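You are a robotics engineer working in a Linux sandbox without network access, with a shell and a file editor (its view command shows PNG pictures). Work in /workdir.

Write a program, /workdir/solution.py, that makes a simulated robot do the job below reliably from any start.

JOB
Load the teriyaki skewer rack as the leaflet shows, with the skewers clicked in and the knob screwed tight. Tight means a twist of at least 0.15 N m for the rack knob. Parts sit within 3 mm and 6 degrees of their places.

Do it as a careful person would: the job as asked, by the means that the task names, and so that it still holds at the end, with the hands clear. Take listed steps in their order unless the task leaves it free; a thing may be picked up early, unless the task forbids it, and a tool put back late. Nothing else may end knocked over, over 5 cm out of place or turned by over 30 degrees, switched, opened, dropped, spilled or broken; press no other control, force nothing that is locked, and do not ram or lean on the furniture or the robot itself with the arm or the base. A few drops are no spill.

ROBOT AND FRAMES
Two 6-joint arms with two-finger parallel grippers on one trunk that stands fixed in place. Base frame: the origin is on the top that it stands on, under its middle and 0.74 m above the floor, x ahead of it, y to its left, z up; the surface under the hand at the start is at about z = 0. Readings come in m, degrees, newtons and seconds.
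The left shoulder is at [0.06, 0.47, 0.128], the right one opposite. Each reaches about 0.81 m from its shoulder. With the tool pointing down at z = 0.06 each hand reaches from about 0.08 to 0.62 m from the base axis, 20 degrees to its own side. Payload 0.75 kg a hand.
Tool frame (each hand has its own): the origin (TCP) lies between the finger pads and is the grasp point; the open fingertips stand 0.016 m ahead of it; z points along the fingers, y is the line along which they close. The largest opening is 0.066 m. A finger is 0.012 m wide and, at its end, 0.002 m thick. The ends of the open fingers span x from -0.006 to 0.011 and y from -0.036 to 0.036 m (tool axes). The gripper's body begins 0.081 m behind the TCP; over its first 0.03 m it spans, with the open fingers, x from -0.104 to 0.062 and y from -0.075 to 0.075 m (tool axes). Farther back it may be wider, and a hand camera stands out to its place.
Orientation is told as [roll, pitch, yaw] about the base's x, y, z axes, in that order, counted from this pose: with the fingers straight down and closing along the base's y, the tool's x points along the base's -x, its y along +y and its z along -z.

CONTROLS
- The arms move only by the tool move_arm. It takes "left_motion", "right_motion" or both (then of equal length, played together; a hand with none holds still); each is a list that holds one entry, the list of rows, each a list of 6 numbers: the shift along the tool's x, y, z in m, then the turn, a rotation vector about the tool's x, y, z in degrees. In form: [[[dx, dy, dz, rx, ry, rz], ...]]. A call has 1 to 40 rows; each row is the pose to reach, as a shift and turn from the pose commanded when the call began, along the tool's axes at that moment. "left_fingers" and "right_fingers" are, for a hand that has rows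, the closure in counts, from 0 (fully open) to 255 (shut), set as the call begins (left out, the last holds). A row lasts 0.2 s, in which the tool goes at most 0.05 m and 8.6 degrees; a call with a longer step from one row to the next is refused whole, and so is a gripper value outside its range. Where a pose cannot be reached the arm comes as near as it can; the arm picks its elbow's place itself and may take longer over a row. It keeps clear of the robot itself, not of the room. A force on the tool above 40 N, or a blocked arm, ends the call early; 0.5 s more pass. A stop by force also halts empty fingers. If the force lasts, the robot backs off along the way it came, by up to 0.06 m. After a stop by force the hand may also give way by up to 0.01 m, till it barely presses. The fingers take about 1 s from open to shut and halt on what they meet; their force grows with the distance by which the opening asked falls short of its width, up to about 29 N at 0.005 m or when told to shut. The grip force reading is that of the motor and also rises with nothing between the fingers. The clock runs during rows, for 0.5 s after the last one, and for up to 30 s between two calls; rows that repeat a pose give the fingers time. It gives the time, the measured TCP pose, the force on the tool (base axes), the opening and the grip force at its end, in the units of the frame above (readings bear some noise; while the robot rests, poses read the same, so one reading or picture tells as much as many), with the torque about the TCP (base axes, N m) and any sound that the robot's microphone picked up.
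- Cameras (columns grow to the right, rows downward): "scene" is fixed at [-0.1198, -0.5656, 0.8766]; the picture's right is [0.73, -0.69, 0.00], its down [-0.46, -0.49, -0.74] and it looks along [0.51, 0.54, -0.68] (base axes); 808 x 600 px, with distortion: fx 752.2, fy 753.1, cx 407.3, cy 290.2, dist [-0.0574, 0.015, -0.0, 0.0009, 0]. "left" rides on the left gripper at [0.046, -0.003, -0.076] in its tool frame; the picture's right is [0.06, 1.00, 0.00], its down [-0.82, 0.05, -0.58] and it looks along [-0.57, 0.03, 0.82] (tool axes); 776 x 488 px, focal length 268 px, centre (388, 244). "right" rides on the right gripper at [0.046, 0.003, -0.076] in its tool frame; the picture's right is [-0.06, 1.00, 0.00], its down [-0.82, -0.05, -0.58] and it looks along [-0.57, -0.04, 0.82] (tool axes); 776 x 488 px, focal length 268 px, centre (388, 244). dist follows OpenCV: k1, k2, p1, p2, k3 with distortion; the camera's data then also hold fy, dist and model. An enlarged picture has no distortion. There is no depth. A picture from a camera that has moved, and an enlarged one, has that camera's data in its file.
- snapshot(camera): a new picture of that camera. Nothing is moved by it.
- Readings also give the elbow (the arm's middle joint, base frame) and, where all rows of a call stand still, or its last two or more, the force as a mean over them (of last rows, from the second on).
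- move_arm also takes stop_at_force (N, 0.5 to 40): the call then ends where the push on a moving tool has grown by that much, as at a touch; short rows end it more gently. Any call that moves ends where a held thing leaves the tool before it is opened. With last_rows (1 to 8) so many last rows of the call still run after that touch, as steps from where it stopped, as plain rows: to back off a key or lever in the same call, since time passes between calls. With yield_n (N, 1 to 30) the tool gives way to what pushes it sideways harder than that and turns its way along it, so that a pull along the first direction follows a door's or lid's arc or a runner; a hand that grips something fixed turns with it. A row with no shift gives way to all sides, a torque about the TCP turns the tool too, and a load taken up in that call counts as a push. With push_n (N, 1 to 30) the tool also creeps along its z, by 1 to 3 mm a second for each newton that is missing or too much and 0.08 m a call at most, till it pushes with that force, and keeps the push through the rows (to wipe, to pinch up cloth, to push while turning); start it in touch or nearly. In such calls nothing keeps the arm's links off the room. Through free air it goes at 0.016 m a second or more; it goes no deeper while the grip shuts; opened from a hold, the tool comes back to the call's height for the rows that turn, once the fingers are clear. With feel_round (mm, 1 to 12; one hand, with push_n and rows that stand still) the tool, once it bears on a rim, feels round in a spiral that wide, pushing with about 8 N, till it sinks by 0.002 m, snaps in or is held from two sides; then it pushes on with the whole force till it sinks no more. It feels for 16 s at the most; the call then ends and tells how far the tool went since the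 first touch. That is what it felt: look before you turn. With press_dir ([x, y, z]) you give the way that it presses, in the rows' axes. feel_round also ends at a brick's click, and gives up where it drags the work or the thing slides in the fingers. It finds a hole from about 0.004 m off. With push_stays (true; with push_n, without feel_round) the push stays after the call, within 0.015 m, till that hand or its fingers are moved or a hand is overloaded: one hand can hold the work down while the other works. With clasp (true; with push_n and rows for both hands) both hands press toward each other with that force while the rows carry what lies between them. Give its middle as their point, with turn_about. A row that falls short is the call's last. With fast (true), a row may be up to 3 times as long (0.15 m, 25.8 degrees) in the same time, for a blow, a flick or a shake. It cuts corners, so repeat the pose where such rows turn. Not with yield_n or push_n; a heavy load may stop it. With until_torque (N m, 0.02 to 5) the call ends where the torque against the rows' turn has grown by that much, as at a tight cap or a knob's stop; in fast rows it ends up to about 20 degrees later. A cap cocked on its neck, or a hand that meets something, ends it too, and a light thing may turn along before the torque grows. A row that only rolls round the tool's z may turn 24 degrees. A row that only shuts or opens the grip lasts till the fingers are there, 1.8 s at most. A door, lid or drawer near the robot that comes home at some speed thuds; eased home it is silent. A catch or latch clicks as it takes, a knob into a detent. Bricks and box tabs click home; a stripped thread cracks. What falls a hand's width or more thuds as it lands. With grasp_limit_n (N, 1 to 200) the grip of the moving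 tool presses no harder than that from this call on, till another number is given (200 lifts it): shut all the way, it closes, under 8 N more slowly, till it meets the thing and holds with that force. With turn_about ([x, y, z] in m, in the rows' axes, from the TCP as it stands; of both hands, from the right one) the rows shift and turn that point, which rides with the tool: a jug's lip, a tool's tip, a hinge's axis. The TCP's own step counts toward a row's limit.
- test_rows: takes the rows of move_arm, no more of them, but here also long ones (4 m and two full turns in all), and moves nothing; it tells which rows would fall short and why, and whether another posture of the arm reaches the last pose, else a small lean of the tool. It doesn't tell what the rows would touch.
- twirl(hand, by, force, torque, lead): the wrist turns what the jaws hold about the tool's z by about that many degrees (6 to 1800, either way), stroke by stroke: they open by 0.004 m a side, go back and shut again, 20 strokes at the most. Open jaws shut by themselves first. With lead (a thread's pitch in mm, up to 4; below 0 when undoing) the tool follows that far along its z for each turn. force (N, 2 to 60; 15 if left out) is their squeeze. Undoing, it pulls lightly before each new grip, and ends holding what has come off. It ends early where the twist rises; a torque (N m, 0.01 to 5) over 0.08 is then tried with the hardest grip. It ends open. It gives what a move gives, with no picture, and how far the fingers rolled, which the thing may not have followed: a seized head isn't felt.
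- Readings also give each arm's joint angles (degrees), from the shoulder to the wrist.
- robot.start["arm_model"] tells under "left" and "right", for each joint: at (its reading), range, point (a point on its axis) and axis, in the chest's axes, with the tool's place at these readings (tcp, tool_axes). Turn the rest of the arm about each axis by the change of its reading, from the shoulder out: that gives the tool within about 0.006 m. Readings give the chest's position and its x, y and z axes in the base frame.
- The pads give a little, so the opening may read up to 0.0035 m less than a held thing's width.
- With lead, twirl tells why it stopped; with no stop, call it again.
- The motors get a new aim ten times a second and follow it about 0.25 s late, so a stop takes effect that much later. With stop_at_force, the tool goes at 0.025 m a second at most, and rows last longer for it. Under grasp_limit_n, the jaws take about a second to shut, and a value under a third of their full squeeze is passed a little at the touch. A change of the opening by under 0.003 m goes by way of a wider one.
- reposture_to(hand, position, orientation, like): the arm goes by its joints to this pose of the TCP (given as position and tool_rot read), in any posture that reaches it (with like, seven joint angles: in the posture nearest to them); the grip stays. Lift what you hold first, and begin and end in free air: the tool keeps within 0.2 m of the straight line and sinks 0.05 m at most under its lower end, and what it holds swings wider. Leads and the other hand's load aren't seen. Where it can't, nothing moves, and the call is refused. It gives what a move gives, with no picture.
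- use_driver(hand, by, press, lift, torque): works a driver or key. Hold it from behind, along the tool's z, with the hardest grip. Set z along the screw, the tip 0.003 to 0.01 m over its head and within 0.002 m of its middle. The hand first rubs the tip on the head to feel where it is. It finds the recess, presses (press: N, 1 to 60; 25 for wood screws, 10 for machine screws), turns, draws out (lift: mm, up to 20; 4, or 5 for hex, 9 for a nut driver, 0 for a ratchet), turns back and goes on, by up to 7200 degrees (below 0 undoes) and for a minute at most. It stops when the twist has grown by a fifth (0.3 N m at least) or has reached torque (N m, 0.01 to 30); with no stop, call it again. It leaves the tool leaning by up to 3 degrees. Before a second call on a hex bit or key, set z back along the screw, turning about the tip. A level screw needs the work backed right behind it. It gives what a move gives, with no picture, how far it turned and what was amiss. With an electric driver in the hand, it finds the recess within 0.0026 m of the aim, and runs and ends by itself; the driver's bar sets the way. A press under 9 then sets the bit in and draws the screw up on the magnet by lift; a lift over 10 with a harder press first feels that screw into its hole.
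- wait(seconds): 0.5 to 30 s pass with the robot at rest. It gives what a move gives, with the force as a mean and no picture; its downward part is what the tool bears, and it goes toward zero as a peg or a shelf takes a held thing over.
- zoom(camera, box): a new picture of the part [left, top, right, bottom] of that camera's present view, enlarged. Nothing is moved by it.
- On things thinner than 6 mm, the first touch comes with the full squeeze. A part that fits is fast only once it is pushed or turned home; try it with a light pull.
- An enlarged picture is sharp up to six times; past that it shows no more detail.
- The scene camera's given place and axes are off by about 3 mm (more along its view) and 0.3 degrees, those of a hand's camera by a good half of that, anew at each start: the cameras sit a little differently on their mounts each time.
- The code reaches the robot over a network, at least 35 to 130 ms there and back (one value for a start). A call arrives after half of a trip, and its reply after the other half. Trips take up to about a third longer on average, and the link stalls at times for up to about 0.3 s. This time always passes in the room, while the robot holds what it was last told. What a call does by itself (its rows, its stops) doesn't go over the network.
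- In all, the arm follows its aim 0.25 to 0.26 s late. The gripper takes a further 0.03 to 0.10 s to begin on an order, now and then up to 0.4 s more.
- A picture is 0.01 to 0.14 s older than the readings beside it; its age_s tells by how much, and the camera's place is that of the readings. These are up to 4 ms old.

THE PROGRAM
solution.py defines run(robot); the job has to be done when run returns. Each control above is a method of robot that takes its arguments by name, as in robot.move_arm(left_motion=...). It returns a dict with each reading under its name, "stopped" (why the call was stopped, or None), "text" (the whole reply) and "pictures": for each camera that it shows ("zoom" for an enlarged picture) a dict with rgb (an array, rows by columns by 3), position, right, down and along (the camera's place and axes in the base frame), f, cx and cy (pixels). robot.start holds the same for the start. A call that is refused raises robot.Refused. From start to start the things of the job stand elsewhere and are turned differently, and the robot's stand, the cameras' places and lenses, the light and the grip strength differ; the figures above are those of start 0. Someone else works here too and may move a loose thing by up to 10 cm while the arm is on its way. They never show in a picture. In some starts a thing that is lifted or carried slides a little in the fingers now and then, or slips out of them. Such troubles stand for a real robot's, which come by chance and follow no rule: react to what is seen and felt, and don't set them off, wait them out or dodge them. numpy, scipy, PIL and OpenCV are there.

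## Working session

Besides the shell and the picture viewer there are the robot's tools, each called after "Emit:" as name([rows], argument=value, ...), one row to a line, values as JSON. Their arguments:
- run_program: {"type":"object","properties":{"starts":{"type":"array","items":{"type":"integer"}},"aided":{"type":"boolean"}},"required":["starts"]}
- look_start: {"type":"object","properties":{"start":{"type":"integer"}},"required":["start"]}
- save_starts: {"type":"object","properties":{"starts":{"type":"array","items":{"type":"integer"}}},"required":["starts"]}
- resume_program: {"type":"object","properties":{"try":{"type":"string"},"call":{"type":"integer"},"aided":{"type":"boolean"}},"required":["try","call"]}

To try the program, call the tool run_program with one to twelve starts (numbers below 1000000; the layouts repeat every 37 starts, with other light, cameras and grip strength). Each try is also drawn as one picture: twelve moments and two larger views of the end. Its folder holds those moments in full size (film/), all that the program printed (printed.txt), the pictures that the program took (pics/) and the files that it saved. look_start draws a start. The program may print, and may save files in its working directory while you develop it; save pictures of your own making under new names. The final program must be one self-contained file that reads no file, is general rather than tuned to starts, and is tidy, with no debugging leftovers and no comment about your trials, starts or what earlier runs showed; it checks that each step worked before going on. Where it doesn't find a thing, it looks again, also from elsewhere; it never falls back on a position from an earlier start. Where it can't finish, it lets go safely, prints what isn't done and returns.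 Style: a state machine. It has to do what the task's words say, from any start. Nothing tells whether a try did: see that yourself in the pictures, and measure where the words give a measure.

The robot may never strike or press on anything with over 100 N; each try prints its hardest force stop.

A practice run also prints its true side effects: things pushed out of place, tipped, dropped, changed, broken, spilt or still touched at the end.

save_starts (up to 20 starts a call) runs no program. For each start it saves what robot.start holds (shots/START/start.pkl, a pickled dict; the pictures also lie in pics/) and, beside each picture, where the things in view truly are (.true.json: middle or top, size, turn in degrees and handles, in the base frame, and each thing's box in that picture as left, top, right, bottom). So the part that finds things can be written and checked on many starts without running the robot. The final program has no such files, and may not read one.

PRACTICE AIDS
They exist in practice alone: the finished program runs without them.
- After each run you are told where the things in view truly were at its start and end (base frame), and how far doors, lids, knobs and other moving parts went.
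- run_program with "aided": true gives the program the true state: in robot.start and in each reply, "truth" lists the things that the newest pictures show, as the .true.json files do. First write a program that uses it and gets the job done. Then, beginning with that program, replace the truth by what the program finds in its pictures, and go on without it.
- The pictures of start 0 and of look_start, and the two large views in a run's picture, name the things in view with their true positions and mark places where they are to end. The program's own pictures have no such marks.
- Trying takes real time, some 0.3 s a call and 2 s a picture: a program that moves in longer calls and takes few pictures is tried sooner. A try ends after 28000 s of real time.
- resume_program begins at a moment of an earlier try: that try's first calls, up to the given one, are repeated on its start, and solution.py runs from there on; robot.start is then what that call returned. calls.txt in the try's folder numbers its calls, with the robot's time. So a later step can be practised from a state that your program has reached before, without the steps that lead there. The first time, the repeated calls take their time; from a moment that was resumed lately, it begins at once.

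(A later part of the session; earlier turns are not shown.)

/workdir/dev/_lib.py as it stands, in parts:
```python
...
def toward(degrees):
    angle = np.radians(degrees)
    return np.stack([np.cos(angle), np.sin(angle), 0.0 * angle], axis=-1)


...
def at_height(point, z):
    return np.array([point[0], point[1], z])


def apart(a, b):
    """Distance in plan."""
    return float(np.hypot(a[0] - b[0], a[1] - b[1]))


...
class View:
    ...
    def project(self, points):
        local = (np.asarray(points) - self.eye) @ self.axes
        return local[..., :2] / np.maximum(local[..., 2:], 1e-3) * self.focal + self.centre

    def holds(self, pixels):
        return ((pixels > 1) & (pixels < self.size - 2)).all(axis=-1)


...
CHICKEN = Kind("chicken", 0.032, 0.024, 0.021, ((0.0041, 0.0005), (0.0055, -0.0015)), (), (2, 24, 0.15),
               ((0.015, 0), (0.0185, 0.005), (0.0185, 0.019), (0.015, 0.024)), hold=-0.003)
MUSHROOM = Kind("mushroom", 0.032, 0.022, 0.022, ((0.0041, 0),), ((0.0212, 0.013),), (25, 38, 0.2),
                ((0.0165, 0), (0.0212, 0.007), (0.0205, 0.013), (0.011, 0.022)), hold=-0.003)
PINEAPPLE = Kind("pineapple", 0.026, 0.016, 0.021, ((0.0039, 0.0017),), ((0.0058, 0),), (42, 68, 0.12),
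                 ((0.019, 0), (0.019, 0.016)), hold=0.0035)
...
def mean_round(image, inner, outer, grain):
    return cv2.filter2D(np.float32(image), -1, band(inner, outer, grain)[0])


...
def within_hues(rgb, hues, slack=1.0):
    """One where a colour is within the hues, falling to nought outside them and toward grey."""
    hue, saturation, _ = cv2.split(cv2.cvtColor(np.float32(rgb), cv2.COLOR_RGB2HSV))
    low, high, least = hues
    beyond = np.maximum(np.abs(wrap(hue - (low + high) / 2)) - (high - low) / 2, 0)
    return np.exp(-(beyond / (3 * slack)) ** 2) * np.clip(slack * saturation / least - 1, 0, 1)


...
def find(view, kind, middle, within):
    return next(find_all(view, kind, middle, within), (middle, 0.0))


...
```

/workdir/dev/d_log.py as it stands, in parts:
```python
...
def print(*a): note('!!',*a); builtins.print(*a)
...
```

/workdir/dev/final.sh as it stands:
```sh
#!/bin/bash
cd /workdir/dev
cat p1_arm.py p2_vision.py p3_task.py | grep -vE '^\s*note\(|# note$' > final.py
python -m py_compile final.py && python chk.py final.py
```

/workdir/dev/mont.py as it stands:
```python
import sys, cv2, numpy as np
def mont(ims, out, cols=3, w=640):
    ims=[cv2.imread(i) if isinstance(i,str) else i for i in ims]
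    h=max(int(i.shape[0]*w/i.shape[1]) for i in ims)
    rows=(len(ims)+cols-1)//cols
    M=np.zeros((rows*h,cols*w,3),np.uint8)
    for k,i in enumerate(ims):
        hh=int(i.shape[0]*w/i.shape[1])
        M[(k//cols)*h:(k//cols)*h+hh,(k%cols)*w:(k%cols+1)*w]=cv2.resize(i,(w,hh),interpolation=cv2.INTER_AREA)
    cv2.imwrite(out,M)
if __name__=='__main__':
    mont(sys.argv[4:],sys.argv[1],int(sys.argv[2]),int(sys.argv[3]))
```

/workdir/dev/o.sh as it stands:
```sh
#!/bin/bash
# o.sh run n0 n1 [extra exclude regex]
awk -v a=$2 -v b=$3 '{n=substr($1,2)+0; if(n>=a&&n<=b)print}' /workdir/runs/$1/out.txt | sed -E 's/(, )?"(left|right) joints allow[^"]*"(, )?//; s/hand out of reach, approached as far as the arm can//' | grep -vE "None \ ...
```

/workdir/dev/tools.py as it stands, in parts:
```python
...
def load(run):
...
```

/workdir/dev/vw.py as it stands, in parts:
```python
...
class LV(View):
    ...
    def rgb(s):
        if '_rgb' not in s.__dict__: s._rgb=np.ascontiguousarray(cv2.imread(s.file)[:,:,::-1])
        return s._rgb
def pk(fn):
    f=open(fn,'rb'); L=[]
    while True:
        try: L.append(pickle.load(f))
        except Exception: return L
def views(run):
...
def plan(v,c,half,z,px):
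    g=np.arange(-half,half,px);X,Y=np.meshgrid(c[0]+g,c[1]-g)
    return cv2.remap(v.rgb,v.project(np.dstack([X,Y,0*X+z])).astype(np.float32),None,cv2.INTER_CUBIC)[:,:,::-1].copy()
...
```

Emit:
run_program(starts=[34,1016,1036,1058,1071,1068,1054,1056,1029,1018,1025,1000], aided=true)

```text
start 34: the program ran to its end; ended at 1679 s after 1264 calls; force stops 0; side effects: none; picture: runs/043_start34/film.png
truly, at the start (base frame, m): skewer rack middle [0.357, 0.147, 0.094], turned -89.0 degrees; chicken chunk middle [0.251, 0.46, 0.02], turned 95.0 degrees; chicken chunk middle [0.258, 0.388, 0.02], turned 142.0 degrees; chicken chunk middle [0.264, 0.317, 0.02], turned -171.0 degrees; mushroom cap middle [0.217, -0.023, 0.021], turned 116.0 degrees; mushroom cap middle [0.211, -0.094, 0.021], turned 163.0 degrees; mushroom cap middle [0.204, -0.166, 0.021], turned -150.0 degrees; chicken chunk middle [0.323, 0.466, 0.02], turned 157.0 degrees; chicken chunk middle [0.329, 0.395, 0.02], turned -156.0 degrees; chicken chunk middle [0.336, 0.323, 0.02], turned -109.0 degrees; pineapple chunk middle [0.287, -0.029, 0.018], turned 178.0 degrees; pineapple chunk middle [0.281, -0.102, 0.018], turned -135.0 degrees; pineapple chunk middle [0.276, -0.174, 0.018], turned -88.0 degrees; broccoli crown middle [0.36, -0.034, 0.029], turned -151.0 degrees; broccoli crown middle [0.354, -0.106, 0.029], turned -104.0 degrees; broccoli crown middle [0.347, -0.178, 0.029], turned -57.0 degrees
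truly, at the end (base frame, m): skewer rack middle [0.357, 0.147, 0.094], turned -89.0 degrees; chicken chunk middle [0.387, 0.098, 0.042], turned 48.0 degrees; chicken chunk middle [0.299, 0.148, 0.042], turned 120.0 degrees; chicken chunk middle [0.385, 0.198, 0.042], turned 151.0 degrees; mushroom cap middle [0.387, 0.096, 0.065], turned 122.0 degrees; mushroom cap middle [0.298, 0.148, 0.065], turned -172.0 degrees; mushroom cap middle [0.385, 0.197, 0.065], turned -138.0 degrees; chicken chunk middle [0.387, 0.098, 0.088], turned 113.0 degrees; chicken chunk middle [0.299, 0.148, 0.088], turned 167.0 degrees; chicken chunk middle [0.385, 0.199, 0.088], turned -149.0 degrees; pineapple chunk middle [0.384, 0.098, 0.108], turned -162.0 degrees; pineapple chunk middle [0.298, 0.146, 0.108], turned -118.0 degrees; pineapple chunk middle [0.385, 0.197, 0.108], turned -77.0 degrees; broccoli crown middle [0.386, 0.097, 0.135], turned -141.0 degrees; broccoli crown middle [0.299, 0.147, 0.135], turned -92.0 degrees; broccoli crown middle [0.385, 0.199, 0.135], turned -23.0 degrees
The knob is down and tightened with 0.28 N m.

start 1016: the program ran to its end; ended at 1915 s after 1438 calls; force stops 0; side effects: none; picture: runs/043_start1016/film.png
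truly, at the start (base frame, m): skewer rack middle [0.377, 0.14, 0.094], turned -93.0 degrees; chicken chunk middle [0.225, 0.468, 0.02], turned 103.0 degrees; chicken chunk middle [0.241, 0.398, 0.02], turned 150.0 degrees; chicken chunk middle [0.257, 0.328, 0.02], turned -163.0 degrees; mushroom cap middle [0.257, -0.033, 0.021], turned 123.0 degrees; mushroom cap middle [0.259, -0.105, 0.021], turned 170.0 degrees; mushroom cap middle [0.261, -0.177, 0.021], turned -143.0 degrees; chicken chunk middle [0.295, 0.484, 0.02], turned 165.0 degrees; chicken chunk middle [0.311, 0.414, 0.02], turned -148.0 degrees; chicken chunk middle [0.327, 0.344, 0.02], turned -101.0 degrees; pineapple chunk middle [0.327, -0.031, 0.018], turned -175.0 degrees; pineapple chunk middle [0.33, -0.104, 0.018], turned -128.0 degrees; pineapple chunk middle [0.333, -0.177, 0.018], turned -81.0 degrees; broccoli crown middle [0.401, -0.028, 0.029], turned -144.0 degrees; broccoli crown middle [0.402, -0.1, 0.029], turned -97.0 degrees; broccoli crown middle [0.404, -0.173, 0.029], turned -50.0 degrees
truly, at the end (base frame, m): skewer rack middle [0.377, 0.141, 0.094], turned -93.0 degrees; chicken chunk middle [0.402, 0.089, 0.042], turned -48.0 degrees; chicken chunk middle [0.319, 0.143, 0.042], turned 130.0 degrees; chicken chunk middle [0.402, 0.089, 0.088], turned -180.0 degrees; mushroom cap middle [0.403, 0.09, 0.065], turned 149.0 degrees; mushroom cap middle [0.317, 0.144, 0.065], turned 145.0 degrees; mushroom cap middle [0.408, 0.189, 0.065], turned -137.0 degrees; chicken chunk middle [0.408, 0.189, 0.042], turned 103.0 degrees; chicken chunk middle [0.317, 0.144, 0.088], turned 170.0 degrees; chicken chunk middle [0.407, 0.19, 0.088], turned -147.0 degrees; pineapple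 chunk middle [0.4, 0.09, 0.108], turned 172.0 degrees; pineapple chunk middle [0.316, 0.144, 0.108], turned -140.0 degrees; pineapple chunk middle [0.408, 0.189, 0.108], turned -58.0 degrees; broccoli crown middle [0.402, 0.09, 0.135], turned -137.0 degrees; broccoli crown middle [0.318, 0.143, 0.135], turned -90.0 degrees; broccoli crown middle [0.406, 0.19, 0.135], turned -21.0 degrees
approach: the mushroom cannot be measured
The knob is down and tightened with 0.28 N m.

start 1036: the program ran to its end; ended at 2056 s after 1590 calls; force stops 0; side effects: none; picture: runs/043_start1036/film.png
truly, at the start (base frame, m): skewer rack middle [0.361, 0.145, 0.094], turned -90.0 degrees; chicken chunk middle [0.22, 0.445, 0.02], turned 107.0 degrees; chicken chunk middle [0.241, 0.376, 0.02], turned 154.0 degrees; chicken chunk middle [0.262, 0.307, 0.02], turned -159.0 degrees; mushroom cap middle [0.25, -0.027, 0.021], turned 118.0 degrees; mushroom cap middle [0.247, -0.099, 0.021], turned 165.0 degrees; mushroom cap middle [0.243, -0.171, 0.021], turned -148.0 degrees; chicken chunk middle [0.289, 0.466, 0.02], turned 169.0 degrees; chicken chunk middle [0.31, 0.397, 0.02], turned -144.0 degrees; chicken chunk middle [0.331, 0.328, 0.02], turned -97.0 degrees; pineapple chunk middle [0.32, -0.031, 0.018], turned -180.0 degrees; pineapple chunk middle [0.317, -0.104, 0.018], turned -133.0 degrees; pineapple chunk middle [0.315, -0.176, 0.018], turned -86.0 degrees; broccoli crown middle [0.394, -0.034, 0.029], turned -149.0 degrees; broccoli crown middle [0.39, -0.106, 0.029], turned -102.0 degrees; broccoli crown middle [0.387, -0.178, 0.029], turned -55.0 degrees
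truly, at the end (base frame, m): skewer rack middle [0.303, 0.158, 0.094], turned -91.0 degrees; chicken chunk middle [0.33, 0.108, 0.042], turned 88.0 degrees; chicken chunk middle [0.243, 0.16, 0.042], turned 116.0 degrees; chicken chunk middle [0.33, 0.109, 0.088], turned -49.0 degrees; mushroom cap middle [0.33, 0.108, 0.065], turned -93.0 degrees; mushroom cap middle [0.243, 0.159, 0.065], turned 170.0 degrees; mushroom cap middle [0.331, 0.208, 0.065], turned -146.0 degrees; chicken chunk middle [0.331, 0.209, 0.042], turned 114.0 degrees; chicken chunk middle [0.243, 0.158, 0.088], turned 168.0 degrees; chicken chunk middle [0.331, 0.207, 0.088], turned -151.0 degrees; pineapple chunk middle [0.333, 0.107, 0.108], turned -31.0 degrees; pineapple chunk middle [0.243, 0.156, 0.108], turned -128.0 degrees; pineapple chunk middle [0.332, 0.205, 0.108], turned -68.0 degrees; broccoli crown middle [0.332, 0.106, 0.135], turned -149.0 degrees; broccoli crown middle [0.245, 0.16, 0.135], turned -103.0 degrees; broccoli crown middle [0.331, 0.207, 0.135], turned -45.0 degrees
The knob is down and tightened with 0.35 N m.

start 1058: the program ran to its end; ended at 1876 s after 1457 calls; force stops 0; side effects: none; picture: runs/043_start1058/film.png
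truly, at the start (base frame, m): skewer rack middle [0.407, 0.144, 0.094], turned -89.0 degrees; chicken chunk middle [0.228, 0.455, 0.02], turned 85.0 degrees; chicken chunk middle [0.223, 0.383, 0.02], turned 132.0 degrees; chicken chunk middle [0.217, 0.311, 0.02], turned 179.0 degrees; mushroom cap middle [0.252, -0.019, 0.021], turned 123.0 degrees; mushroom cap middle [0.254, -0.091, 0.021], turned 170.0 degrees; mushroom cap middle [0.256, -0.163, 0.021], turned -143.0 degrees; chicken chunk middle [0.3, 0.449, 0.02], turned 147.0 degrees; chicken chunk middle [0.294, 0.377, 0.02], turned -166.0 degrees; chicken chunk middle [0.289, 0.305, 0.02], turned -119.0 degrees; pineapple chunk middle [0.322, -0.017, 0.018], turned -175.0 degrees; pineapple chunk middle [0.325, -0.09, 0.018], turned -128.0 degrees; pineapple chunk middle [0.329, -0.162, 0.018], turned -81.0 degrees; broccoli crown middle [0.396, -0.014, 0.029], turned -144.0 degrees; broccoli crown middle [0.398, -0.086, 0.029], turned -97.0 degrees; broccoli crown middle [0.4, -0.158, 0.029], turned -50.0 degrees
truly, at the end (base frame, m): skewer rack middle [0.355, 0.153, 0.094], turned -91.0 degrees; chicken chunk middle [0.382, 0.102, 0.042], turned 170.0 degrees; chicken chunk middle [0.296, 0.153, 0.042], turned 126.0 degrees; chicken chunk middle [0.385, 0.202, 0.042], turned 149.0 degrees; mushroom cap middle [0.383, 0.101, 0.065], turned 147.0 degrees; mushroom cap middle [0.296, 0.153, 0.065], turned -174.0 degrees; mushroom cap middle [0.384, 0.203, 0.065], turned -139.0 degrees; chicken chunk middle [0.382, 0.101, 0.088], turned 105.0 degrees; chicken chunk middle [0.296, 0.153, 0.088], turned 165.0 degrees; chicken chunk middle [0.384, 0.203, 0.088], turned -149.0 degrees; pineapple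 chunk middle [0.381, 0.1, 0.108], turned -162.0 degrees; pineapple chunk middle [0.295, 0.152, 0.108], turned -141.0 degrees; pineapple chunk middle [0.385, 0.2, 0.108], turned -60.0 degrees; broccoli crown middle [0.382, 0.103, 0.135], turned -139.0 degrees; broccoli crown middle [0.296, 0.154, 0.135], turned -94.0 degrees; broccoli crown middle [0.383, 0.201, 0.135], turned -22.0 degrees
sight_rack: the rack cannot be measured
The knob is down and tightened with 0.30 N m.

start 1071: the program ran to its end; ended at 2116 s after 1588 calls; force stops 0; side effects: none; picture: runs/043_start1071/film.png
truly, at the start (base frame, m): skewer rack middle [0.361, 0.145, 0.094], turned -90.0 degrees; chicken chunk middle [0.203, 0.451, 0.02], turned 111.0 degrees; chicken chunk middle [0.229, 0.384, 0.02], turned 158.0 degrees; chicken chunk middle [0.255, 0.316, 0.02], turned -155.0 degrees; mushroom cap middle [0.262, -0.01, 0.021], turned 115.0 degrees; mushroom cap middle [0.254, -0.081, 0.021], turned 162.0 degrees; mushroom cap middle [0.247, -0.153, 0.021], turned -151.0 degrees; chicken chunk middle [0.27, 0.477, 0.02], turned 173.0 degrees; chicken chunk middle [0.296, 0.409, 0.02], turned -140.0 degrees; chicken chunk middle [0.322, 0.342, 0.02], turned -93.0 degrees; pineapple chunk middle [0.331, -0.017, 0.018], turned 177.0 degrees; pineapple chunk middle [0.325, -0.09, 0.018], turned -136.0 degrees; pineapple chunk middle [0.318, -0.162, 0.018], turned -89.0 degrees; broccoli crown middle [0.405, -0.024, 0.029], turned -152.0 degrees; broccoli crown middle [0.397, -0.096, 0.029], turned -105.0 degrees; broccoli crown middle [0.389, -0.168, 0.029], turned -58.0 degrees
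truly, at the end (base frame, m): skewer rack middle [0.361, 0.146, 0.094], turned -90.0 degrees; chicken chunk middle [0.389, 0.197, 0.088], turned 20.0 degrees; chicken chunk middle [0.391, 0.097, 0.042], turned 114.0 degrees; chicken chunk middle [0.39, 0.197, 0.042], turned 113.0 degrees; mushroom cap middle [0.391, 0.097, 0.065], turned 137.0 degrees; mushroom cap middle [0.305, 0.146, 0.065], turned 178.0 degrees; mushroom cap middle [0.391, 0.195, 0.065], turned -137.0 degrees; chicken chunk middle [0.303, 0.145, 0.042], turned 131.0 degrees; chicken chunk middle [0.391, 0.096, 0.088], turned -178.0 degrees; chicken chunk middle [0.303, 0.147, 0.088], turned -123.0 degrees; pineapple chunk middle [0.39, 0.096, 0.108], turned -172.0 degrees; pineapple chunk middle [0.303, 0.144, 0.108], turned -122.0 degrees; pineapple chunk middle [0.39, 0.197, 0.108], turned -56.0 degrees; broccoli crown middle [0.39, 0.096, 0.135], turned -151.0 degrees; broccoli crown middle [0.304, 0.145, 0.135], turned -113.0 degrees; broccoli crown middle [0.39, 0.197, 0.135], turned -30.0 degrees
pick: stopped in row 10 (left hand): the held thing left the tool; the commanded pose is now the measured one
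The knob is down and tightened with 0.23 N m.

start 1068: the program ran to its end; ended at 2058 s after 1454 calls; force stops 0; side effects: none; picture: runs/043_start1068/film.png
truly, at the start (base frame, m): skewer rack middle [0.408, 0.131, 0.094], turned -91.0 degrees; chicken chunk middle [0.261, 0.489, 0.02], turned 82.0 degrees; chicken chunk middle [0.251, 0.418, 0.02], turned 129.0 degrees; chicken chunk middle [0.241, 0.346, 0.02], turned 176.0 degrees; mushroom cap middle [0.237, -0.028, 0.021], turned 123.0 degrees; mushroom cap middle [0.239, -0.1, 0.021], turned 170.0 degrees; mushroom cap middle [0.242, -0.172, 0.021], turned -143.0 degrees; chicken chunk middle [0.332, 0.479, 0.02], turned 144.0 degrees; chicken chunk middle [0.322, 0.408, 0.02], turned -169.0 degrees; chicken chunk middle [0.313, 0.337, 0.02], turned -122.0 degrees; pineapple chunk middle [0.307, -0.026, 0.018], turned -175.0 degrees; pineapple chunk middle [0.31, -0.099, 0.018], turned -128.0 degrees; pineapple chunk middle [0.314, -0.171, 0.018], turned -81.0 degrees; broccoli crown middle [0.381, -0.022, 0.029], turned -144.0 degrees; broccoli crown middle [0.383, -0.094, 0.029], turned -97.0 degrees; broccoli crown middle [0.385, -0.167, 0.029], turned -50.0 degrees
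truly, at the end (base frame, m): skewer rack middle [0.408, 0.131, 0.094], turned -91.0 degrees; chicken chunk middle [0.35, 0.13, 0.042], turned 31.0 degrees; chicken chunk middle [0.436, 0.08, 0.042], turned 93.0 degrees; chicken chunk middle [0.438, 0.18, 0.042], turned 150.0 degrees; mushroom cap middle [0.437, 0.079, 0.065], turned 147.0 degrees; mushroom cap middle [0.35, 0.132, 0.065], turned -164.0 degrees; mushroom cap middle [0.439, 0.181, 0.065], turned -154.0 degrees; chicken chunk middle [0.35, 0.13, 0.088], turned 89.0 degrees; chicken chunk middle [0.438, 0.079, 0.088], turned 156.0 degrees; chicken chunk middle [0.438, 0.181, 0.088], turned -157.0 degrees; pineapple chunk middle [0.437, 0.078, 0.108], turned -142.0 degrees; pineapple chunk middle [0.349, 0.129, 0.108], turned -112.0 degrees; pineapple chunk middle [0.438, 0.179, 0.108], turned -52.0 degrees; broccoli crown middle [0.439, 0.08, 0.135], turned -161.0 degrees; broccoli crown middle [0.35, 0.13, 0.135], turned -85.0 degrees; broccoli crown middle [0.436, 0.18, 0.135], turned -18.0 degrees
The knob is down and tightened with 0.25 N m.

start 1054: the program ran to its end; ended at 2921 s after 1949 calls; force stops 0; side effects: none; picture: runs/043_start1054/film.png
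truly, at the start (base frame, m): skewer rack middle [0.379, 0.141, 0.094], turned -93.0 degrees; chicken chunk middle [0.239, 0.496, 0.02], turned 92.0 degrees; chicken chunk middle [0.242, 0.424, 0.02], turned 139.0 degrees; chicken chunk middle [0.245, 0.352, 0.02], turned -174.0 degrees; mushroom cap middle [0.303, -0.022, 0.021], turned 120.0 degrees; mushroom cap middle [0.302, -0.094, 0.021], turned 167.0 degrees; mushroom cap middle [0.301, -0.166, 0.021], turned -146.0 degrees; chicken chunk middle [0.311, 0.499, 0.02], turned 154.0 degrees; chicken chunk middle [0.314, 0.427, 0.02], turned -159.0 degrees; chicken chunk middle [0.317, 0.355, 0.02], turned -112.0 degrees; pineapple chunk middle [0.373, -0.023, 0.018], turned -178.0 degrees; pineapple chunk middle [0.373, -0.096, 0.018], turned -131.0 degrees; pineapple chunk middle [0.373, -0.168, 0.018], turned -84.0 degrees; broccoli crown middle [0.447, -0.023, 0.029], turned -147.0 degrees; broccoli crown middle [0.445, -0.095, 0.029], turned -100.0 degrees; broccoli crown middle [0.444, -0.167, 0.029], turned -53.0 degrees
truly, at the end (base frame, m): skewer rack middle [0.379, 0.141, 0.094], turned -93.0 degrees; chicken chunk middle [0.406, 0.089, 0.042], turned 13.0 degrees; chicken chunk middle [0.321, 0.144, 0.042], turned 104.0 degrees; chicken chunk middle [0.411, 0.189, 0.042], turned 160.0 degrees; mushroom cap middle [0.406, 0.089, 0.065], turned 128.0 degrees; mushroom cap middle [0.322, 0.142, 0.065], turned 178.0 degrees; mushroom cap middle [0.41, 0.188, 0.065], turned -108.0 degrees; chicken chunk middle [0.406, 0.088, 0.088], turned 99.0 degrees; chicken chunk middle [0.321, 0.143, 0.088], turned 161.0 degrees; chicken chunk middle [0.41, 0.189, 0.088], turned -152.0 degrees; pineapple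 chunk middle [0.404, 0.088, 0.108], turned 168.0 degrees; pineapple chunk middle [0.319, 0.143, 0.108], turned -119.0 degrees; pineapple chunk middle [0.412, 0.188, 0.108], turned -37.0 degrees; broccoli crown middle [0.321, 0.143, 0.135], turned -87.0 degrees; broccoli crown middle [0.405, 0.088, 0.135], turned -34.0 degrees; broccoli crown middle [0.409, 0.188, 0.135], turned -1.0 degrees
approach: the pineapple is not where it was
inspect: the fingers have missed the pineapple
The knob is down and tightened with 0.30 N m.

start 1056: the program ran to its end; ended at 1672 s after 1276 calls; force stops 0; side effects: none; picture: runs/043_start1056/film.png
truly, at the start (base frame, m): skewer rack middle [0.359, 0.133, 0.094], turned -90.0 degrees; chicken chunk middle [0.26, 0.446, 0.02], turned 88.0 degrees; chicken chunk middle [0.257, 0.374, 0.02], turned 135.0 degrees; chicken chunk middle [0.254, 0.302, 0.02], turned -178.0 degrees; mushroom cap middle [0.213, -0.022, 0.021], turned 122.0 degrees; mushroom cap middle [0.214, -0.094, 0.021], turned 169.0 degrees; mushroom cap middle [0.216, -0.166, 0.021], turned -144.0 degrees; chicken chunk middle [0.332, 0.443, 0.02], turned 150.0 degrees; chicken chunk middle [0.329, 0.371, 0.02], turned -163.0 degrees; chicken chunk middle [0.326, 0.299, 0.02], turned -116.0 degrees; pineapple chunk middle [0.283, -0.021, 0.018], turned -176.0 degrees; pineapple chunk middle [0.285, -0.094, 0.018], turned -129.0 degrees; pineapple chunk middle [0.288, -0.166, 0.018], turned -82.0 degrees; broccoli crown middle [0.357, -0.018, 0.029], turned -145.0 degrees; broccoli crown middle [0.358, -0.09, 0.029], turned -98.0 degrees; broccoli crown middle [0.359, -0.163, 0.029], turned -51.0 degrees
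truly, at the end (base frame, m): skewer rack middle [0.359, 0.133, 0.094], turned -90.0 degrees; chicken chunk middle [0.389, 0.084, 0.042], turned 47.0 degrees; chicken chunk middle [0.302, 0.134, 0.042], turned 116.0 degrees; chicken chunk middle [0.388, 0.185, 0.042], turned 146.0 degrees; mushroom cap middle [0.389, 0.083, 0.065], turned 138.0 degrees; mushroom cap middle [0.302, 0.133, 0.065], turned -159.0 degrees; mushroom cap middle [0.388, 0.185, 0.065], turned -136.0 degrees; chicken chunk middle [0.389, 0.084, 0.088], turned 102.0 degrees; chicken chunk middle [0.302, 0.133, 0.088], turned 165.0 degrees; chicken chunk middle [0.388, 0.185, 0.088], turned -150.0 degrees; pineapple chunk middle [0.386, 0.084, 0.108], turned -163.0 degrees; pineapple chunk middle [0.3, 0.132, 0.108], turned -140.0 degrees; pineapple chunk middle [0.388, 0.183, 0.108], turned -80.0 degrees; broccoli crown middle [0.387, 0.085, 0.135], turned -111.0 degrees; broccoli crown middle [0.3, 0.134, 0.135], turned -90.0 degrees; broccoli crown middle [0.388, 0.183, 0.135], turned -17.0 degrees
The knob is down and tightened with 0.31 N m.

start 1029: the program ran to its end; ended at 1827 s after 1421 calls; force stops 0; side effects: none; picture: runs/043_start1029/film.png
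truly, at the start (base frame, m): skewer rack middle [0.384, 0.148, 0.094], turned -90.0 degrees; chicken chunk middle [0.218, 0.489, 0.02], turned 104.0 degrees; chicken chunk middle [0.236, 0.419, 0.02], turned 151.0 degrees; chicken chunk middle [0.253, 0.349, 0.02], turned -162.0 degrees; mushroom cap middle [0.22, -0.033, 0.021], turned 120.0 degrees; mushroom cap middle [0.219, -0.105, 0.021], turned 167.0 degrees; mushroom cap middle [0.217, -0.177, 0.021], turned -146.0 degrees; chicken chunk middle [0.288, 0.506, 0.02], turned 166.0 degrees; chicken chunk middle [0.306, 0.436, 0.02], turned -147.0 degrees; chicken chunk middle [0.323, 0.366, 0.02], turned -100.0 degrees; pineapple chunk middle [0.29, -0.034, 0.018], turned -178.0 degrees; pineapple chunk middle [0.29, -0.107, 0.018], turned -131.0 degrees; pineapple chunk middle [0.29, -0.18, 0.018], turned -84.0 degrees; broccoli crown middle [0.364, -0.035, 0.029], turned -147.0 degrees; broccoli crown middle [0.363, -0.107, 0.029], turned -100.0 degrees; broccoli crown middle [0.361, -0.179, 0.029], turned -53.0 degrees
truly, at the end (base frame, m): skewer rack middle [0.384, 0.148, 0.094], turned -90.0 degrees; chicken chunk middle [0.413, 0.097, 0.042], turned -160.0 degrees; chicken chunk middle [0.326, 0.148, 0.042], turned 131.0 degrees; chicken chunk middle [0.414, 0.198, 0.042], turned 164.0 degrees; mushroom cap middle [0.413, 0.099, 0.065], turned 148.0 degrees; mushroom cap middle [0.325, 0.149, 0.065], turned -169.0 degrees; mushroom cap middle [0.413, 0.198, 0.065], turned -135.0 degrees; chicken chunk middle [0.413, 0.097, 0.088], turned 114.0 degrees; chicken chunk middle [0.324, 0.148, 0.088], turned 173.0 degrees; chicken chunk middle [0.414, 0.198, 0.088], turned -145.0 degrees; pineapple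 chunk middle [0.412, 0.096, 0.108], turned -160.0 degrees; pineapple chunk middle [0.327, 0.146, 0.108], turned -114.0 degrees; pineapple chunk middle [0.415, 0.197, 0.108], turned -55.0 degrees; broccoli crown middle [0.412, 0.097, 0.135], turned -135.0 degrees; broccoli crown middle [0.324, 0.148, 0.135], turned -88.0 degrees; broccoli crown middle [0.413, 0.199, 0.135], turned -19.0 degrees
The knob is down and tightened with 0.25 N m.

start 1018: the program ran to its end; ended at 1749 s after 1347 calls; force stops 0; side effects: none; picture: runs/043_start1018/film.png
truly, at the start (base frame, m): skewer rack middle [0.388, 0.135, 0.094], turned -90.0 degrees; chicken chunk middle [0.232, 0.48, 0.02], turned 76.0 degrees; chicken chunk middle [0.215, 0.41, 0.02], turned 123.0 degrees; chicken chunk middle [0.198, 0.34, 0.02], turned 170.0 degrees; mushroom cap middle [0.208, -0.028, 0.021], turned 119.0 degrees; mushroom cap middle [0.205, -0.1, 0.021], turned 166.0 degrees; mushroom cap middle [0.203, -0.172, 0.021], turned -147.0 degrees; chicken chunk middle [0.302, 0.463, 0.02], turned 138.0 degrees; chicken chunk middle [0.285, 0.393, 0.02], turned -175.0 degrees; chicken chunk middle [0.268, 0.323, 0.02], turned -128.0 degrees; pineapple chunk middle [0.278, -0.031, 0.018], turned -179.0 degrees; pineapple chunk middle [0.276, -0.104, 0.018], turned -132.0 degrees; pineapple chunk middle [0.275, -0.177, 0.018], turned -85.0 degrees; broccoli crown middle [0.352, -0.033, 0.029], turned -148.0 degrees; broccoli crown middle [0.349, -0.105, 0.029], turned -101.0 degrees; broccoli crown middle [0.346, -0.177, 0.029], turned -54.0 degrees
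truly, at the end (base frame, m): skewer rack middle [0.388, 0.135, 0.094], turned -90.0 degrees; chicken chunk middle [0.33, 0.136, 0.042], turned -69.0 degrees; chicken chunk middle [0.418, 0.084, 0.042], turned -138.0 degrees; chicken chunk middle [0.417, 0.186, 0.042], turned 152.0 degrees; mushroom cap middle [0.417, 0.085, 0.065], turned 151.0 degrees; mushroom cap middle [0.329, 0.134, 0.065], turned -160.0 degrees; mushroom cap middle [0.418, 0.186, 0.065], turned -141.0 degrees; chicken chunk middle [0.329, 0.136, 0.088], turned 89.0 degrees; chicken chunk middle [0.416, 0.085, 0.088], turned 155.0 degrees; chicken chunk middle [0.417, 0.186, 0.088], turned -158.0 degrees; pineapple chunk middle [0.416, 0.085, 0.108], turned -161.0 degrees; pineapple chunk middle [0.33, 0.134, 0.108], turned -115.0 degrees; pineapple chunk middle [0.418, 0.184, 0.108], turned -59.0 degrees; broccoli crown middle [0.417, 0.085, 0.135], turned -140.0 degrees; broccoli crown middle [0.329, 0.135, 0.135], turned -86.0 degrees; broccoli crown middle [0.416, 0.185, 0.135], turned -15.0 degrees
The knob is down and tightened with 0.29 N m.

start 1025: the program ran to its end; ended at 1854 s after 1363 calls; force stops 0; side effects: none; picture: runs/043_start1025/film.png
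truly, at the start (base frame, m): skewer rack middle [0.404, 0.139, 0.094], turned -86.0 degrees; chicken chunk middle [0.253, 0.478, 0.02], turned 70.0 degrees; chicken chunk middle [0.229, 0.41, 0.02], turned 117.0 degrees; chicken chunk middle [0.204, 0.342, 0.02], turned 164.0 degrees; mushroom cap middle [0.269, -0.026, 0.021], turned 118.0 degrees; mushroom cap middle [0.266, -0.098, 0.021], turned 165.0 degrees; mushroom cap middle [0.262, -0.17, 0.021], turned -148.0 degrees; chicken chunk middle [0.321, 0.453, 0.02], turned 132.0 degrees; chicken chunk middle [0.296, 0.386, 0.02], turned 179.0 degrees; chicken chunk middle [0.272, 0.318, 0.02], turned -134.0 degrees; pineapple chunk middle [0.339, -0.029, 0.018], turned -180.0 degrees; pineapple chunk middle [0.336, -0.102, 0.018], turned -133.0 degrees; pineapple chunk middle [0.334, -0.175, 0.018], turned -86.0 degrees; broccoli crown middle [0.413, -0.032, 0.029], turned -149.0 degrees; broccoli crown middle [0.409, -0.104, 0.029], turned -102.0 degrees; broccoli crown middle [0.405, -0.176, 0.029], turned -55.0 degrees
truly, at the end (base frame, m): skewer rack middle [0.404, 0.139, 0.094], turned -87.0 degrees; chicken chunk middle [0.429, 0.191, 0.042], turned 9.0 degrees; chicken chunk middle [0.435, 0.091, 0.042], turned 123.0 degrees; chicken chunk middle [0.345, 0.136, 0.042], turned 152.0 degrees; mushroom cap middle [0.435, 0.092, 0.065], turned 142.0 degrees; mushroom cap middle [0.345, 0.136, 0.065], turned -178.0 degrees; mushroom cap middle [0.428, 0.191, 0.065], turned -136.0 degrees; chicken chunk middle [0.429, 0.191, 0.088], turned 76.0 degrees; chicken chunk middle [0.435, 0.092, 0.088], turned 149.0 degrees; chicken chunk middle [0.345, 0.136, 0.088], turned -145.0 degrees; pineapple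 chunk middle [0.433, 0.091, 0.108], turned -164.0 degrees; pineapple chunk middle [0.345, 0.134, 0.108], turned -117.0 degrees; pineapple chunk middle [0.43, 0.189, 0.108], turned -63.0 degrees; broccoli crown middle [0.435, 0.091, 0.135], turned -165.0 degrees; broccoli crown middle [0.345, 0.137, 0.135], turned -77.0 degrees; broccoli crown middle [0.43, 0.192, 0.135], turned -25.0 degrees
The knob is down and tightened with 0.29 N m.

start 1000: the program ran to its end; ended at 2120 s after 1568 calls; force stops 0; side effects: none; picture: runs/043_start1000/film.png
truly, at the start (base frame, m): skewer rack middle [0.379, 0.095, 0.094], turned -91.0 degrees; chicken chunk middle [0.181, 0.41, 0.02], turned 81.0 degrees; chicken chunk middle [0.169, 0.339, 0.02], turned 128.0 degrees; chicken chunk middle [0.158, 0.268, 0.02], turned 175.0 degrees; mushroom cap middle [0.226, -0.081, 0.021], turned 122.0 degrees; mushroom cap middle [0.228, -0.153, 0.021], turned 169.0 degrees; mushroom cap middle [0.229, -0.225, 0.021], turned -144.0 degrees; chicken chunk middle [0.252, 0.398, 0.02], turned 143.0 degrees; chicken chunk middle [0.24, 0.327, 0.02], turned -170.0 degrees; chicken chunk middle [0.229, 0.256, 0.02], turned -123.0 degrees; pineapple chunk middle [0.297, -0.08, 0.018], turned -176.0 degrees; pineapple chunk middle [0.299, -0.153, 0.018], turned -129.0 degrees; pineapple chunk middle [0.301, -0.226, 0.018], turned -82.0 degrees; broccoli crown middle [0.37, -0.078, 0.029], turned -145.0 degrees; broccoli crown middle [0.371, -0.15, 0.029], turned -98.0 degrees; broccoli crown middle [0.373, -0.222, 0.029], turned -51.0 degrees
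truly, at the end (base frame, m): skewer rack middle [0.379, 0.095, 0.094], turned -91.0 degrees; chicken chunk middle [0.408, 0.145, 0.088], turned 25.0 degrees; chicken chunk middle [0.405, 0.045, 0.042], turned -4.0 degrees; chicken chunk middle [0.409, 0.145, 0.042], turned 179.0 degrees; mushroom cap middle [0.406, 0.044, 0.065], turned 141.0 degrees; mushroom cap middle [0.319, 0.096, 0.065], turned -165.0 degrees; mushroom cap middle [0.409, 0.146, 0.065], turned -125.0 degrees; chicken chunk middle [0.321, 0.098, 0.042], turned 120.0 degrees; chicken chunk middle [0.405, 0.045, 0.088], turned 169.0 degrees; chicken chunk middle [0.319, 0.096, 0.088], turned -138.0 degrees; pineapple chunk middle [0.404, 0.045, 0.108], turned -160.0 degrees; pineapple chunk middle [0.319, 0.096, 0.108], turned -115.0 degrees; pineapple chunk middle [0.408, 0.143, 0.108], turned -58.0 degrees; broccoli crown middle [0.406, 0.045, 0.135], turned -160.0 degrees; broccoli crown middle [0.32, 0.096, 0.135], turned -47.0 degrees; broccoli crown middle [0.407, 0.143, 0.135], turned -19.0 degrees
approach: the chicken is not where it was
The knob is down and tightened with 0.32 N m.
```

```bash
cd /workdir/dev; ./final.sh >/dev/null && cp final.py ../solution.py; for r in ../runs/043_*; do H=1 ./o.sh $(basename $r) 0 1 >/dev/null 2>&1; done; python t56.py 043 | cut -c1-110 | grep -v "^held\|^rod"; f=../runs/043_start1054/out.txt; grep -n "not where\|missed" $f | cut -c1-100; grep "seen\|grasp left\|stance\|rescue\|gripped\|put \|fit " $f | awk -F'[][]' '$2>700 && $2<1500' | cut -c1-130 | head -50
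```

```text
measure broccoli   12 103 p2,5,10,50 [0.52 0.54 0.61 0.71] run medians [0.69 0.69 0.69 0.7 ]
measure chicken    12 158 p2,5,10,50 [0.46 0.51 0.55 0.62] run medians [0.56 0.57 0.58 0.6 ]
measure knob       12 50 p2,5,10,50 [0.39 0.4  0.4  0.44] run medians [0.41 0.42 0.43 0.43]
measure mushroom   12 85 p2,5,10,50 [0.09 0.09 0.32 0.4 ] run medians [0.21 0.39 0.4  0.4 ]
measure pineapple  12 152 p2,5,10,50 [0.03 0.04 0.05 0.43] run medians [0.08 0.43 0.43 0.43]
measure rack       12 35 p2,5,10,50 [0.23 0.32 0.33 0.46] run medians [0.34 0.42 0.42 0.44]
measure skewer     12 72 p2,5,10,50 [0.33 0.35 0.37 0.41] run medians [0.36 0.38 0.38 0.4 ]
measure spider     12 48 p2,5,10,50 [0.33 0.34 0.35 0.42] run medians [0.35 0.39 0.4  0.4 ]
pile broccoli      12 36 p2,5,10,50 [0.51 0.52 0.53 0.55] run medians [0.53 0.54 0.54 0.54]
pile chicken       12 75 p2,5,10,50 [0.01 0.33 0.35 0.41] run medians [0.38 0.38 0.39 0.39]
pile mushroom      12 39 p2,5,10,50 [0.03 0.04 0.32 0.36] run medians [0.18 0.34 0.34 0.34]
pile pineapple     12 39 p2,5,10,50 [0.   0.   0.32 0.38] run medians [0.16 0.32 0.35 0.36]
socket             12 36 p2,5,10,50 [0.25 0.27 0.29 0.35] run medians [0.25 0.29 0.31 0.33]
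spokes             12 12 p2,5,10,50 [0.36 0.37 0.4  0.5 ] run medians [0.34 0.4  0.42 0.43]
tops               12 12 p2,5,10,50 [0.39 0.39 0.39 0.42] run medians [0.39 0.39 0.39 0.41]
377:[937] !! approach: the pineapple is not where it was
538:[1157] !! inspect: the fingers have missed the pineapple
[702] grasp left [325.68 353.09  32.  ] 15 0
[704] seen ch(326,353)
[709] fit [323.76 353.28  24.56] tilt 4 -178 0.84
[757] grasp left [382.05 -26.09  26.  ] 15 25
[759] seen pi(382,-26) br(446,-20)
[764] fit [383.92 -25.07  22.54] tilt 27 -7 0.8
[807] grasp left [380.85 -98.51  26.  ] 23 0
[809] seen pi(381,-99) br(445,-89) pi*(376,-161)
[814] fit [382.09 -99.34  22.4 ] tilt 22 -47 0.8
[871] fit [289.16 -67.27   6.43] tilt 81 59 -0.96
[879] fit [ 289.37 -113.87    4.  ] tilt 80 54 -0.99
[887] fit [ 387.1  -170.71   20.24] tilt 30 -33 0.75
[887] stance right [ 386.89 -170.53   24.48] [0. 0. 1.]
[888] rescue [42.49 10.    0.    0.  ] spin 0 0
[909] gripped [-0.37 -0.55  1.25] 0.0372 [ 42.54  19.53 103.65   0.82  50.64  -1.77]
[911] put [318.59 -25.7   10.  ] 0 1
[933] seen pi(313,-22) br(436,-21) pi*(286,-71) pi*(371,-104) pi*(369,-76)
[935] grasp left [312.62 -22.35  26.  ] 15 -25
[937] seen mu(312,-20) pi*(285,-76)
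[968] fit [373.39 -71.61   7.86] tilt 78 50 -0.98
[976] fit [ 386.79 -106.59   15.51] tilt 69 -4 -0.32
[978] seen pi(321,-24)
[980] seen pi(320,-25)
[982] seen br(459,-100) pi(321,-24) br(460,-29) br(458,-171)
[985] seen br(444,-18) pi(313,-23) pi*(385,-10)
[994] fit [387.6  -6.1   5.8] tilt 69 55 -0.99
[996] seen 
[998] seen br(458,-172) br(459,-101)
[1001] seen 
[1003] seen mu(313,-19)
[1006] seen 
[1009] seen 
[1011] seen 
[1013] seen br(457,-22)
[1015] seen kn(188,181)
[1017] seen kn(188,182)
[1019] seen 
[1021] seen 
[1023] seen sp(436,470)
[1025] seen sp(436,470) pi*(419,341)
[1033] fit [420.35 343.27  20.09] tilt 81 -16 0.05
[1036] seen pi(321,-24)
[1038] seen pi(320,-24)
[1040] seen br(460,-29) br(459,-100) pi(321,-24) br(458,-170)
[1043] seen br(454,-25) pi(313,-23) pi*(382,-38)
[1052] fit [387.69 -33.64   8.55] tilt 74 51 -0.98
[1054] seen 
[1056] seen br(459,-102) br(458,-173)
[1059] seen 
[1061] seen mu(313,-19)
```

```bash
cd /workdir/dev; f=../runs/043_start1054/out.txt; grep "grasp left\|stance\|rescue\|gripped\|put \|!!" $f | awk -F'[][]' '$2>1060 && $2<1420' | cut -c1-90 | head -16; cat > t58.py <<'EOF'
from vw import *
V={v.n:v for v in views('043_start1054')};ims=[]
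for n in (933,937,1003):
    v=V[n];g=np.array([.313,-.022,.026]);o=[]
    for k in (PINEAPPLE,MUSHROOM):
        m,s=find(v,k,at_height(g,k.level),.015);o+=[k.name,round(s,2),round(find(v,k._replace(hues=None),m,.002)[1],2),[round(find(v,k._replace(hues=None,rings=(r,),surround=()),m,.0015)[1],2) for r in k.rings+k.surround]]
    print(n,*o);ims.append(plan(v,g,.045,.026,.0003))
mont(ims,'/workdir/pics/m1.png',3,300)
EOF
python t58.py
```

```text
[1135] stance left [426.65 299.49  29.24] [ 0.95 -0.01  0.32]
[1136] rescue [299.24  20.     0.    48.  ] spin -36 0
[1157] gripped [ 3.05 -1.29  9.05] 0.0 [-18.69   9.04 119.05 -20.9   40.59  56.09]
[1157] !! inspect: the fingers have missed the pineapple
[1228] stance right [ 446.6  -104.72    7.52] [0. 0. 1.]
[1229] rescue [58.38 10.    0.    0.  ] spin 15 0
[1246] gripped [-0.29  0.56 15.72] 0.0312 [ 42.29  34.54  78.54   4.6   60.29 -19.68]
[1248] put [150.  80.   0.] 0 1
[1285] stance right [321.89 -25.11  26.33] [ 0.18 -0.27  0.95]
[1286] rescue [2.94 0.   0.   9.81] spin -57 0
[1310] gripped [-0.05 -0.5  -1.66] 0.0366 [59.77 38.49 70.38  1.   74.84 55.01]
[1312] put [200.   5.   0.] 0 1
[1341] grasp left [193.93  10.76  26.  ] 15 50
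[1413] stance left [145.49  94.42  33.9 ] [0. 0. 1.]
[1414] rescue [-77.18  10.    -0.01   0.  ] spin 0 0
933 pineapple 0.47 0.64 [0.66, 0.61] mushroom 0.37 0.4 [0.56, 0.0]
937 pineapple 0.24 0.45 [0.6, 0.32] mushroom 0.31 0.32 [0.46, 0.23]
1003 pineapple 0.47 0.59 [0.69, 0.5] mushroom 0.34 0.4 [0.62, 0.0]
```

View /workdir/pics/m1.png

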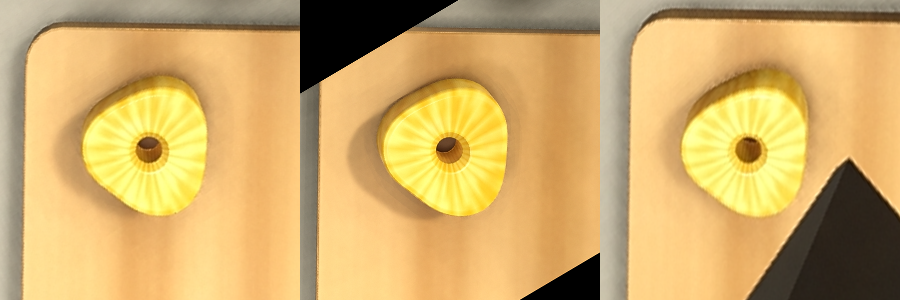

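```bash
cd /workdir/dev; grep "^\[1228\]\|^\[1135\] fit" ../runs/043_start1054/out.txt | cut -c1-100 | grep -v " 0\.0[0-9]" | head -5; grep "^\[1228\] fit" ../runs/043_start1054/out.txt | cut -c1-100; python - <<'EOF'
import glob,re,numpy as np
A=[];B=[]
for f in glob.glob('/workdir/runs/03[2-6]*/out.txt')+glob.glob('/workdir/runs/043*/out.txt'):
    s=None
    for l in open(f):
        w=l.split()
        if len(w)<3: continue
        if w[1]=='fit': s=(float(w[-1]),f.split('/')[-2][:3]+'/'+f.split('/')[-2][9:],w[0])
        elif w[1]=='at' and s: A.append(s);s=None
        elif w[1]=='stance' and s:
            if s[2]==w[0]: B.append(s)
            s=None
        elif w[1] in('seen','!!'): s=None
print(len(A),sorted(A)[:6]);print(len(B),sorted(B)[:8])
EOF
cat > t59.py <<'EOF'
from vw import *
import _lib
from multiprocessing import Pool
old=_lib.colour_score
def new(plan,hues,radius,cast):
    peak = plan.rgb.max(axis=-1)
    sound = np.maximum((250 - peak) / 15, (LIM - (plan.rgb / cast).min(axis=-1)) / 25)
    vivid = np.ptp(plan.rgb, axis=-1) ** 2 / (peak + 10) ** 3 * np.clip(sound, 0.002, 1)
    colour = mean_round(1000 * plan.rgb / cast * vivid[..., None], 0, radius, plan.grain)
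    return within_hues(colour, hues, slack=2.0)
def f(r):
    global LIM
    name=os.path.basename(r);o=[]
    T={n:d.get('truth') for n,nm,kw,d,dt in pk(r+'/log.pkl') if isinstance(d,dict)}
    for v in views(name):
        if getattr(v,'by','')!='scan' or not v.file: continue
        for t in T.get(v.n) or []:
            k=[k for k in (CHICKEN,MUSHROOM,PINEAPPLE) if t['name'].startswith(k.name)]
            c=np.array(t.get('centre',[0,0,1]))
            if not k or (t.get('tilt') or 0)>10 or c[2]>.03 or apart(c,v.args[0])>.12 or not v.holds(v.project(c+.02*toward(np.arange(0,360,90)))).all(): continue
            row=[]
            for fn,LIM in ((old,0),(new,110),(new,130)):
                _lib.colour_score=fn
                s={q.name:find(v,q,at_height(c,q.level),.018)[1] for q in (CHICKEN,MUSHROOM,PINEAPPLE)}
                own=s.pop(k[0].name);row.append((own,max(s.values())))
            o.append((k[0].name,name[9:],v.n,row))
    return o
G=['/workdir/runs/043_start%d'%s for s in (1054,1068,1071,1018,1025,1000,34)]+['/workdir/runs/032_start121','/workdir/runs/033_start189','/workdir/runs/036_start16']
R=sum(Pool(2).map(f,G,1),[]);pickle.dump(R,open('t59.pkl','wb'))
for k in ('chicken','mushroom','pineapple'):
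    a=np.array([r[3] for r in R if r[0]==k])
    print(k,len(a),'missed',(a[...,0]<.28).sum(0),'wrong',((a[...,1]>.28)&(a[...,1]>a[...,0])).sum(0),'rival>.28',(a[...,1]>.28).sum(0),'p5',np.percentile(a[...,0],5,axis=0))
EOF
time python t59.py
```

```text
[1135] fit [419.08 299.59  26.67] tilt 71 -1 0.41
[1228]    truth broccoli crown [445. -95.  29.] tilt 0
[1228] fit [ 452.2  -105.5    14.67] tilt 74 43 -0.7
[1228] measure pineapple [ 446.65 -104.81    7.84] [0.23 0.21] 0.19
[1228] measure pineapple [ 446.6  -104.72    7.52] [0.23 0.22] 0.27
[1228] fit [ 452.2  -105.5    14.67] tilt 74 43 -0.7
950 [(0.2, '032/121', '[1676]'), (0.25, '032/121', '[1779]'), (0.25, '043/1025', '[1101]'), (0.26, '035/264', '[1774]'), (0.28, '034/231', '[1453]'), (0.29, '032/121', '[1882]')]
329 [(-0.7, '043/1054', '[1228]'), (0.12, '032/121', '[1625]'), (0.14, '032/121', '[1725]'), (0.15, '043/1071', '[795]'), (0.26, '032/83', '[2345]'), (0.31, '032/121', '[1829]'), (0.36, '033/189', '[1213]'), (0.38, '033/189', '[1160]')]
chicken 244 missed [0 0 0] wrong [0 0 0] rival>.28 [0 0 0] p5 [0.48 0.48 0.48]
mushroom 203 missed [0 6 6] wrong [3 6 6] rival>.28 [5 6 6] p5 [0.41 0.41 0.41]
pineapple 213 missed [4 2 2] wrong [4 0 0] rival>.28 [65  0  0] p5 [0.41 0.45 0.45]
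real	2m43.981s
user	4m15.426s
sys	0m23.612s
```

```bash
cd /workdir/dev; cat > t60.py <<'EOF'
from vw import *
R=pickle.load(open('t59.pkl','rb'))
for r in R:
    a=np.array(r[3])
    if (a[:,0]<.28).any() or ((a[:,1]>.28)&(a[:,1]>a[:,0])).any(): print(r[:3],a[:2].ravel())
EOF
python t60.py; sed -i 's|sound = .*|sound = np.maximum((250 - peak) / 15, (plan.rgb / cast @ [0, 1, -1] - LIM) / 25)|; s|(new,110),(new,130)|(new,100),(new,115)|' t59.py; python t59.py; python t60.py | wc -l
```

```text
('pineapple', '1054', 937) [0.24 0.31 0.45 0.13]
('pineapple', '1071', 681) [0.24 0.09 0.24 0.07]
('pineapple', '1071', 1000) [0.23 0.05 0.23 0.05]
('mushroom', '121', 1667) [0.36 0.5  0.21 0.5 ]
('mushroom', '121', 1671) [0.35 0.22 0.16 0.29]
('pineapple', '121', 1671) [0.22 0.35 0.29 0.15]
('mushroom', '121', 1770) [0.34 0.49 0.2  0.49]
('mushroom', '121', 1774) [0.34 0.33 0.14 0.33]
('pineapple', '121', 1774) [0.33 0.34 0.33 0.14]
('mushroom', '121', 1873) [0.3  0.53 0.21 0.53]
('mushroom', '121', 1877) [0.31 0.28 0.17 0.34]
('pineapple', '121', 1877) [0.28 0.31 0.34 0.17]
chicken 244 missed [0 0 0] wrong [0 0 0] rival>.28 [0 0 0] p5 [0.48 0.48 0.48]
mushroom 203 missed [0 6 6] wrong [3 6 6] rival>.28 [5 6 6] p5 [0.41 0.41 0.41]
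pineapple 213 missed [4 2 2] wrong [4 0 0] rival>.28 [65  1 14] p5 [0.41 0.45 0.45]
12
```

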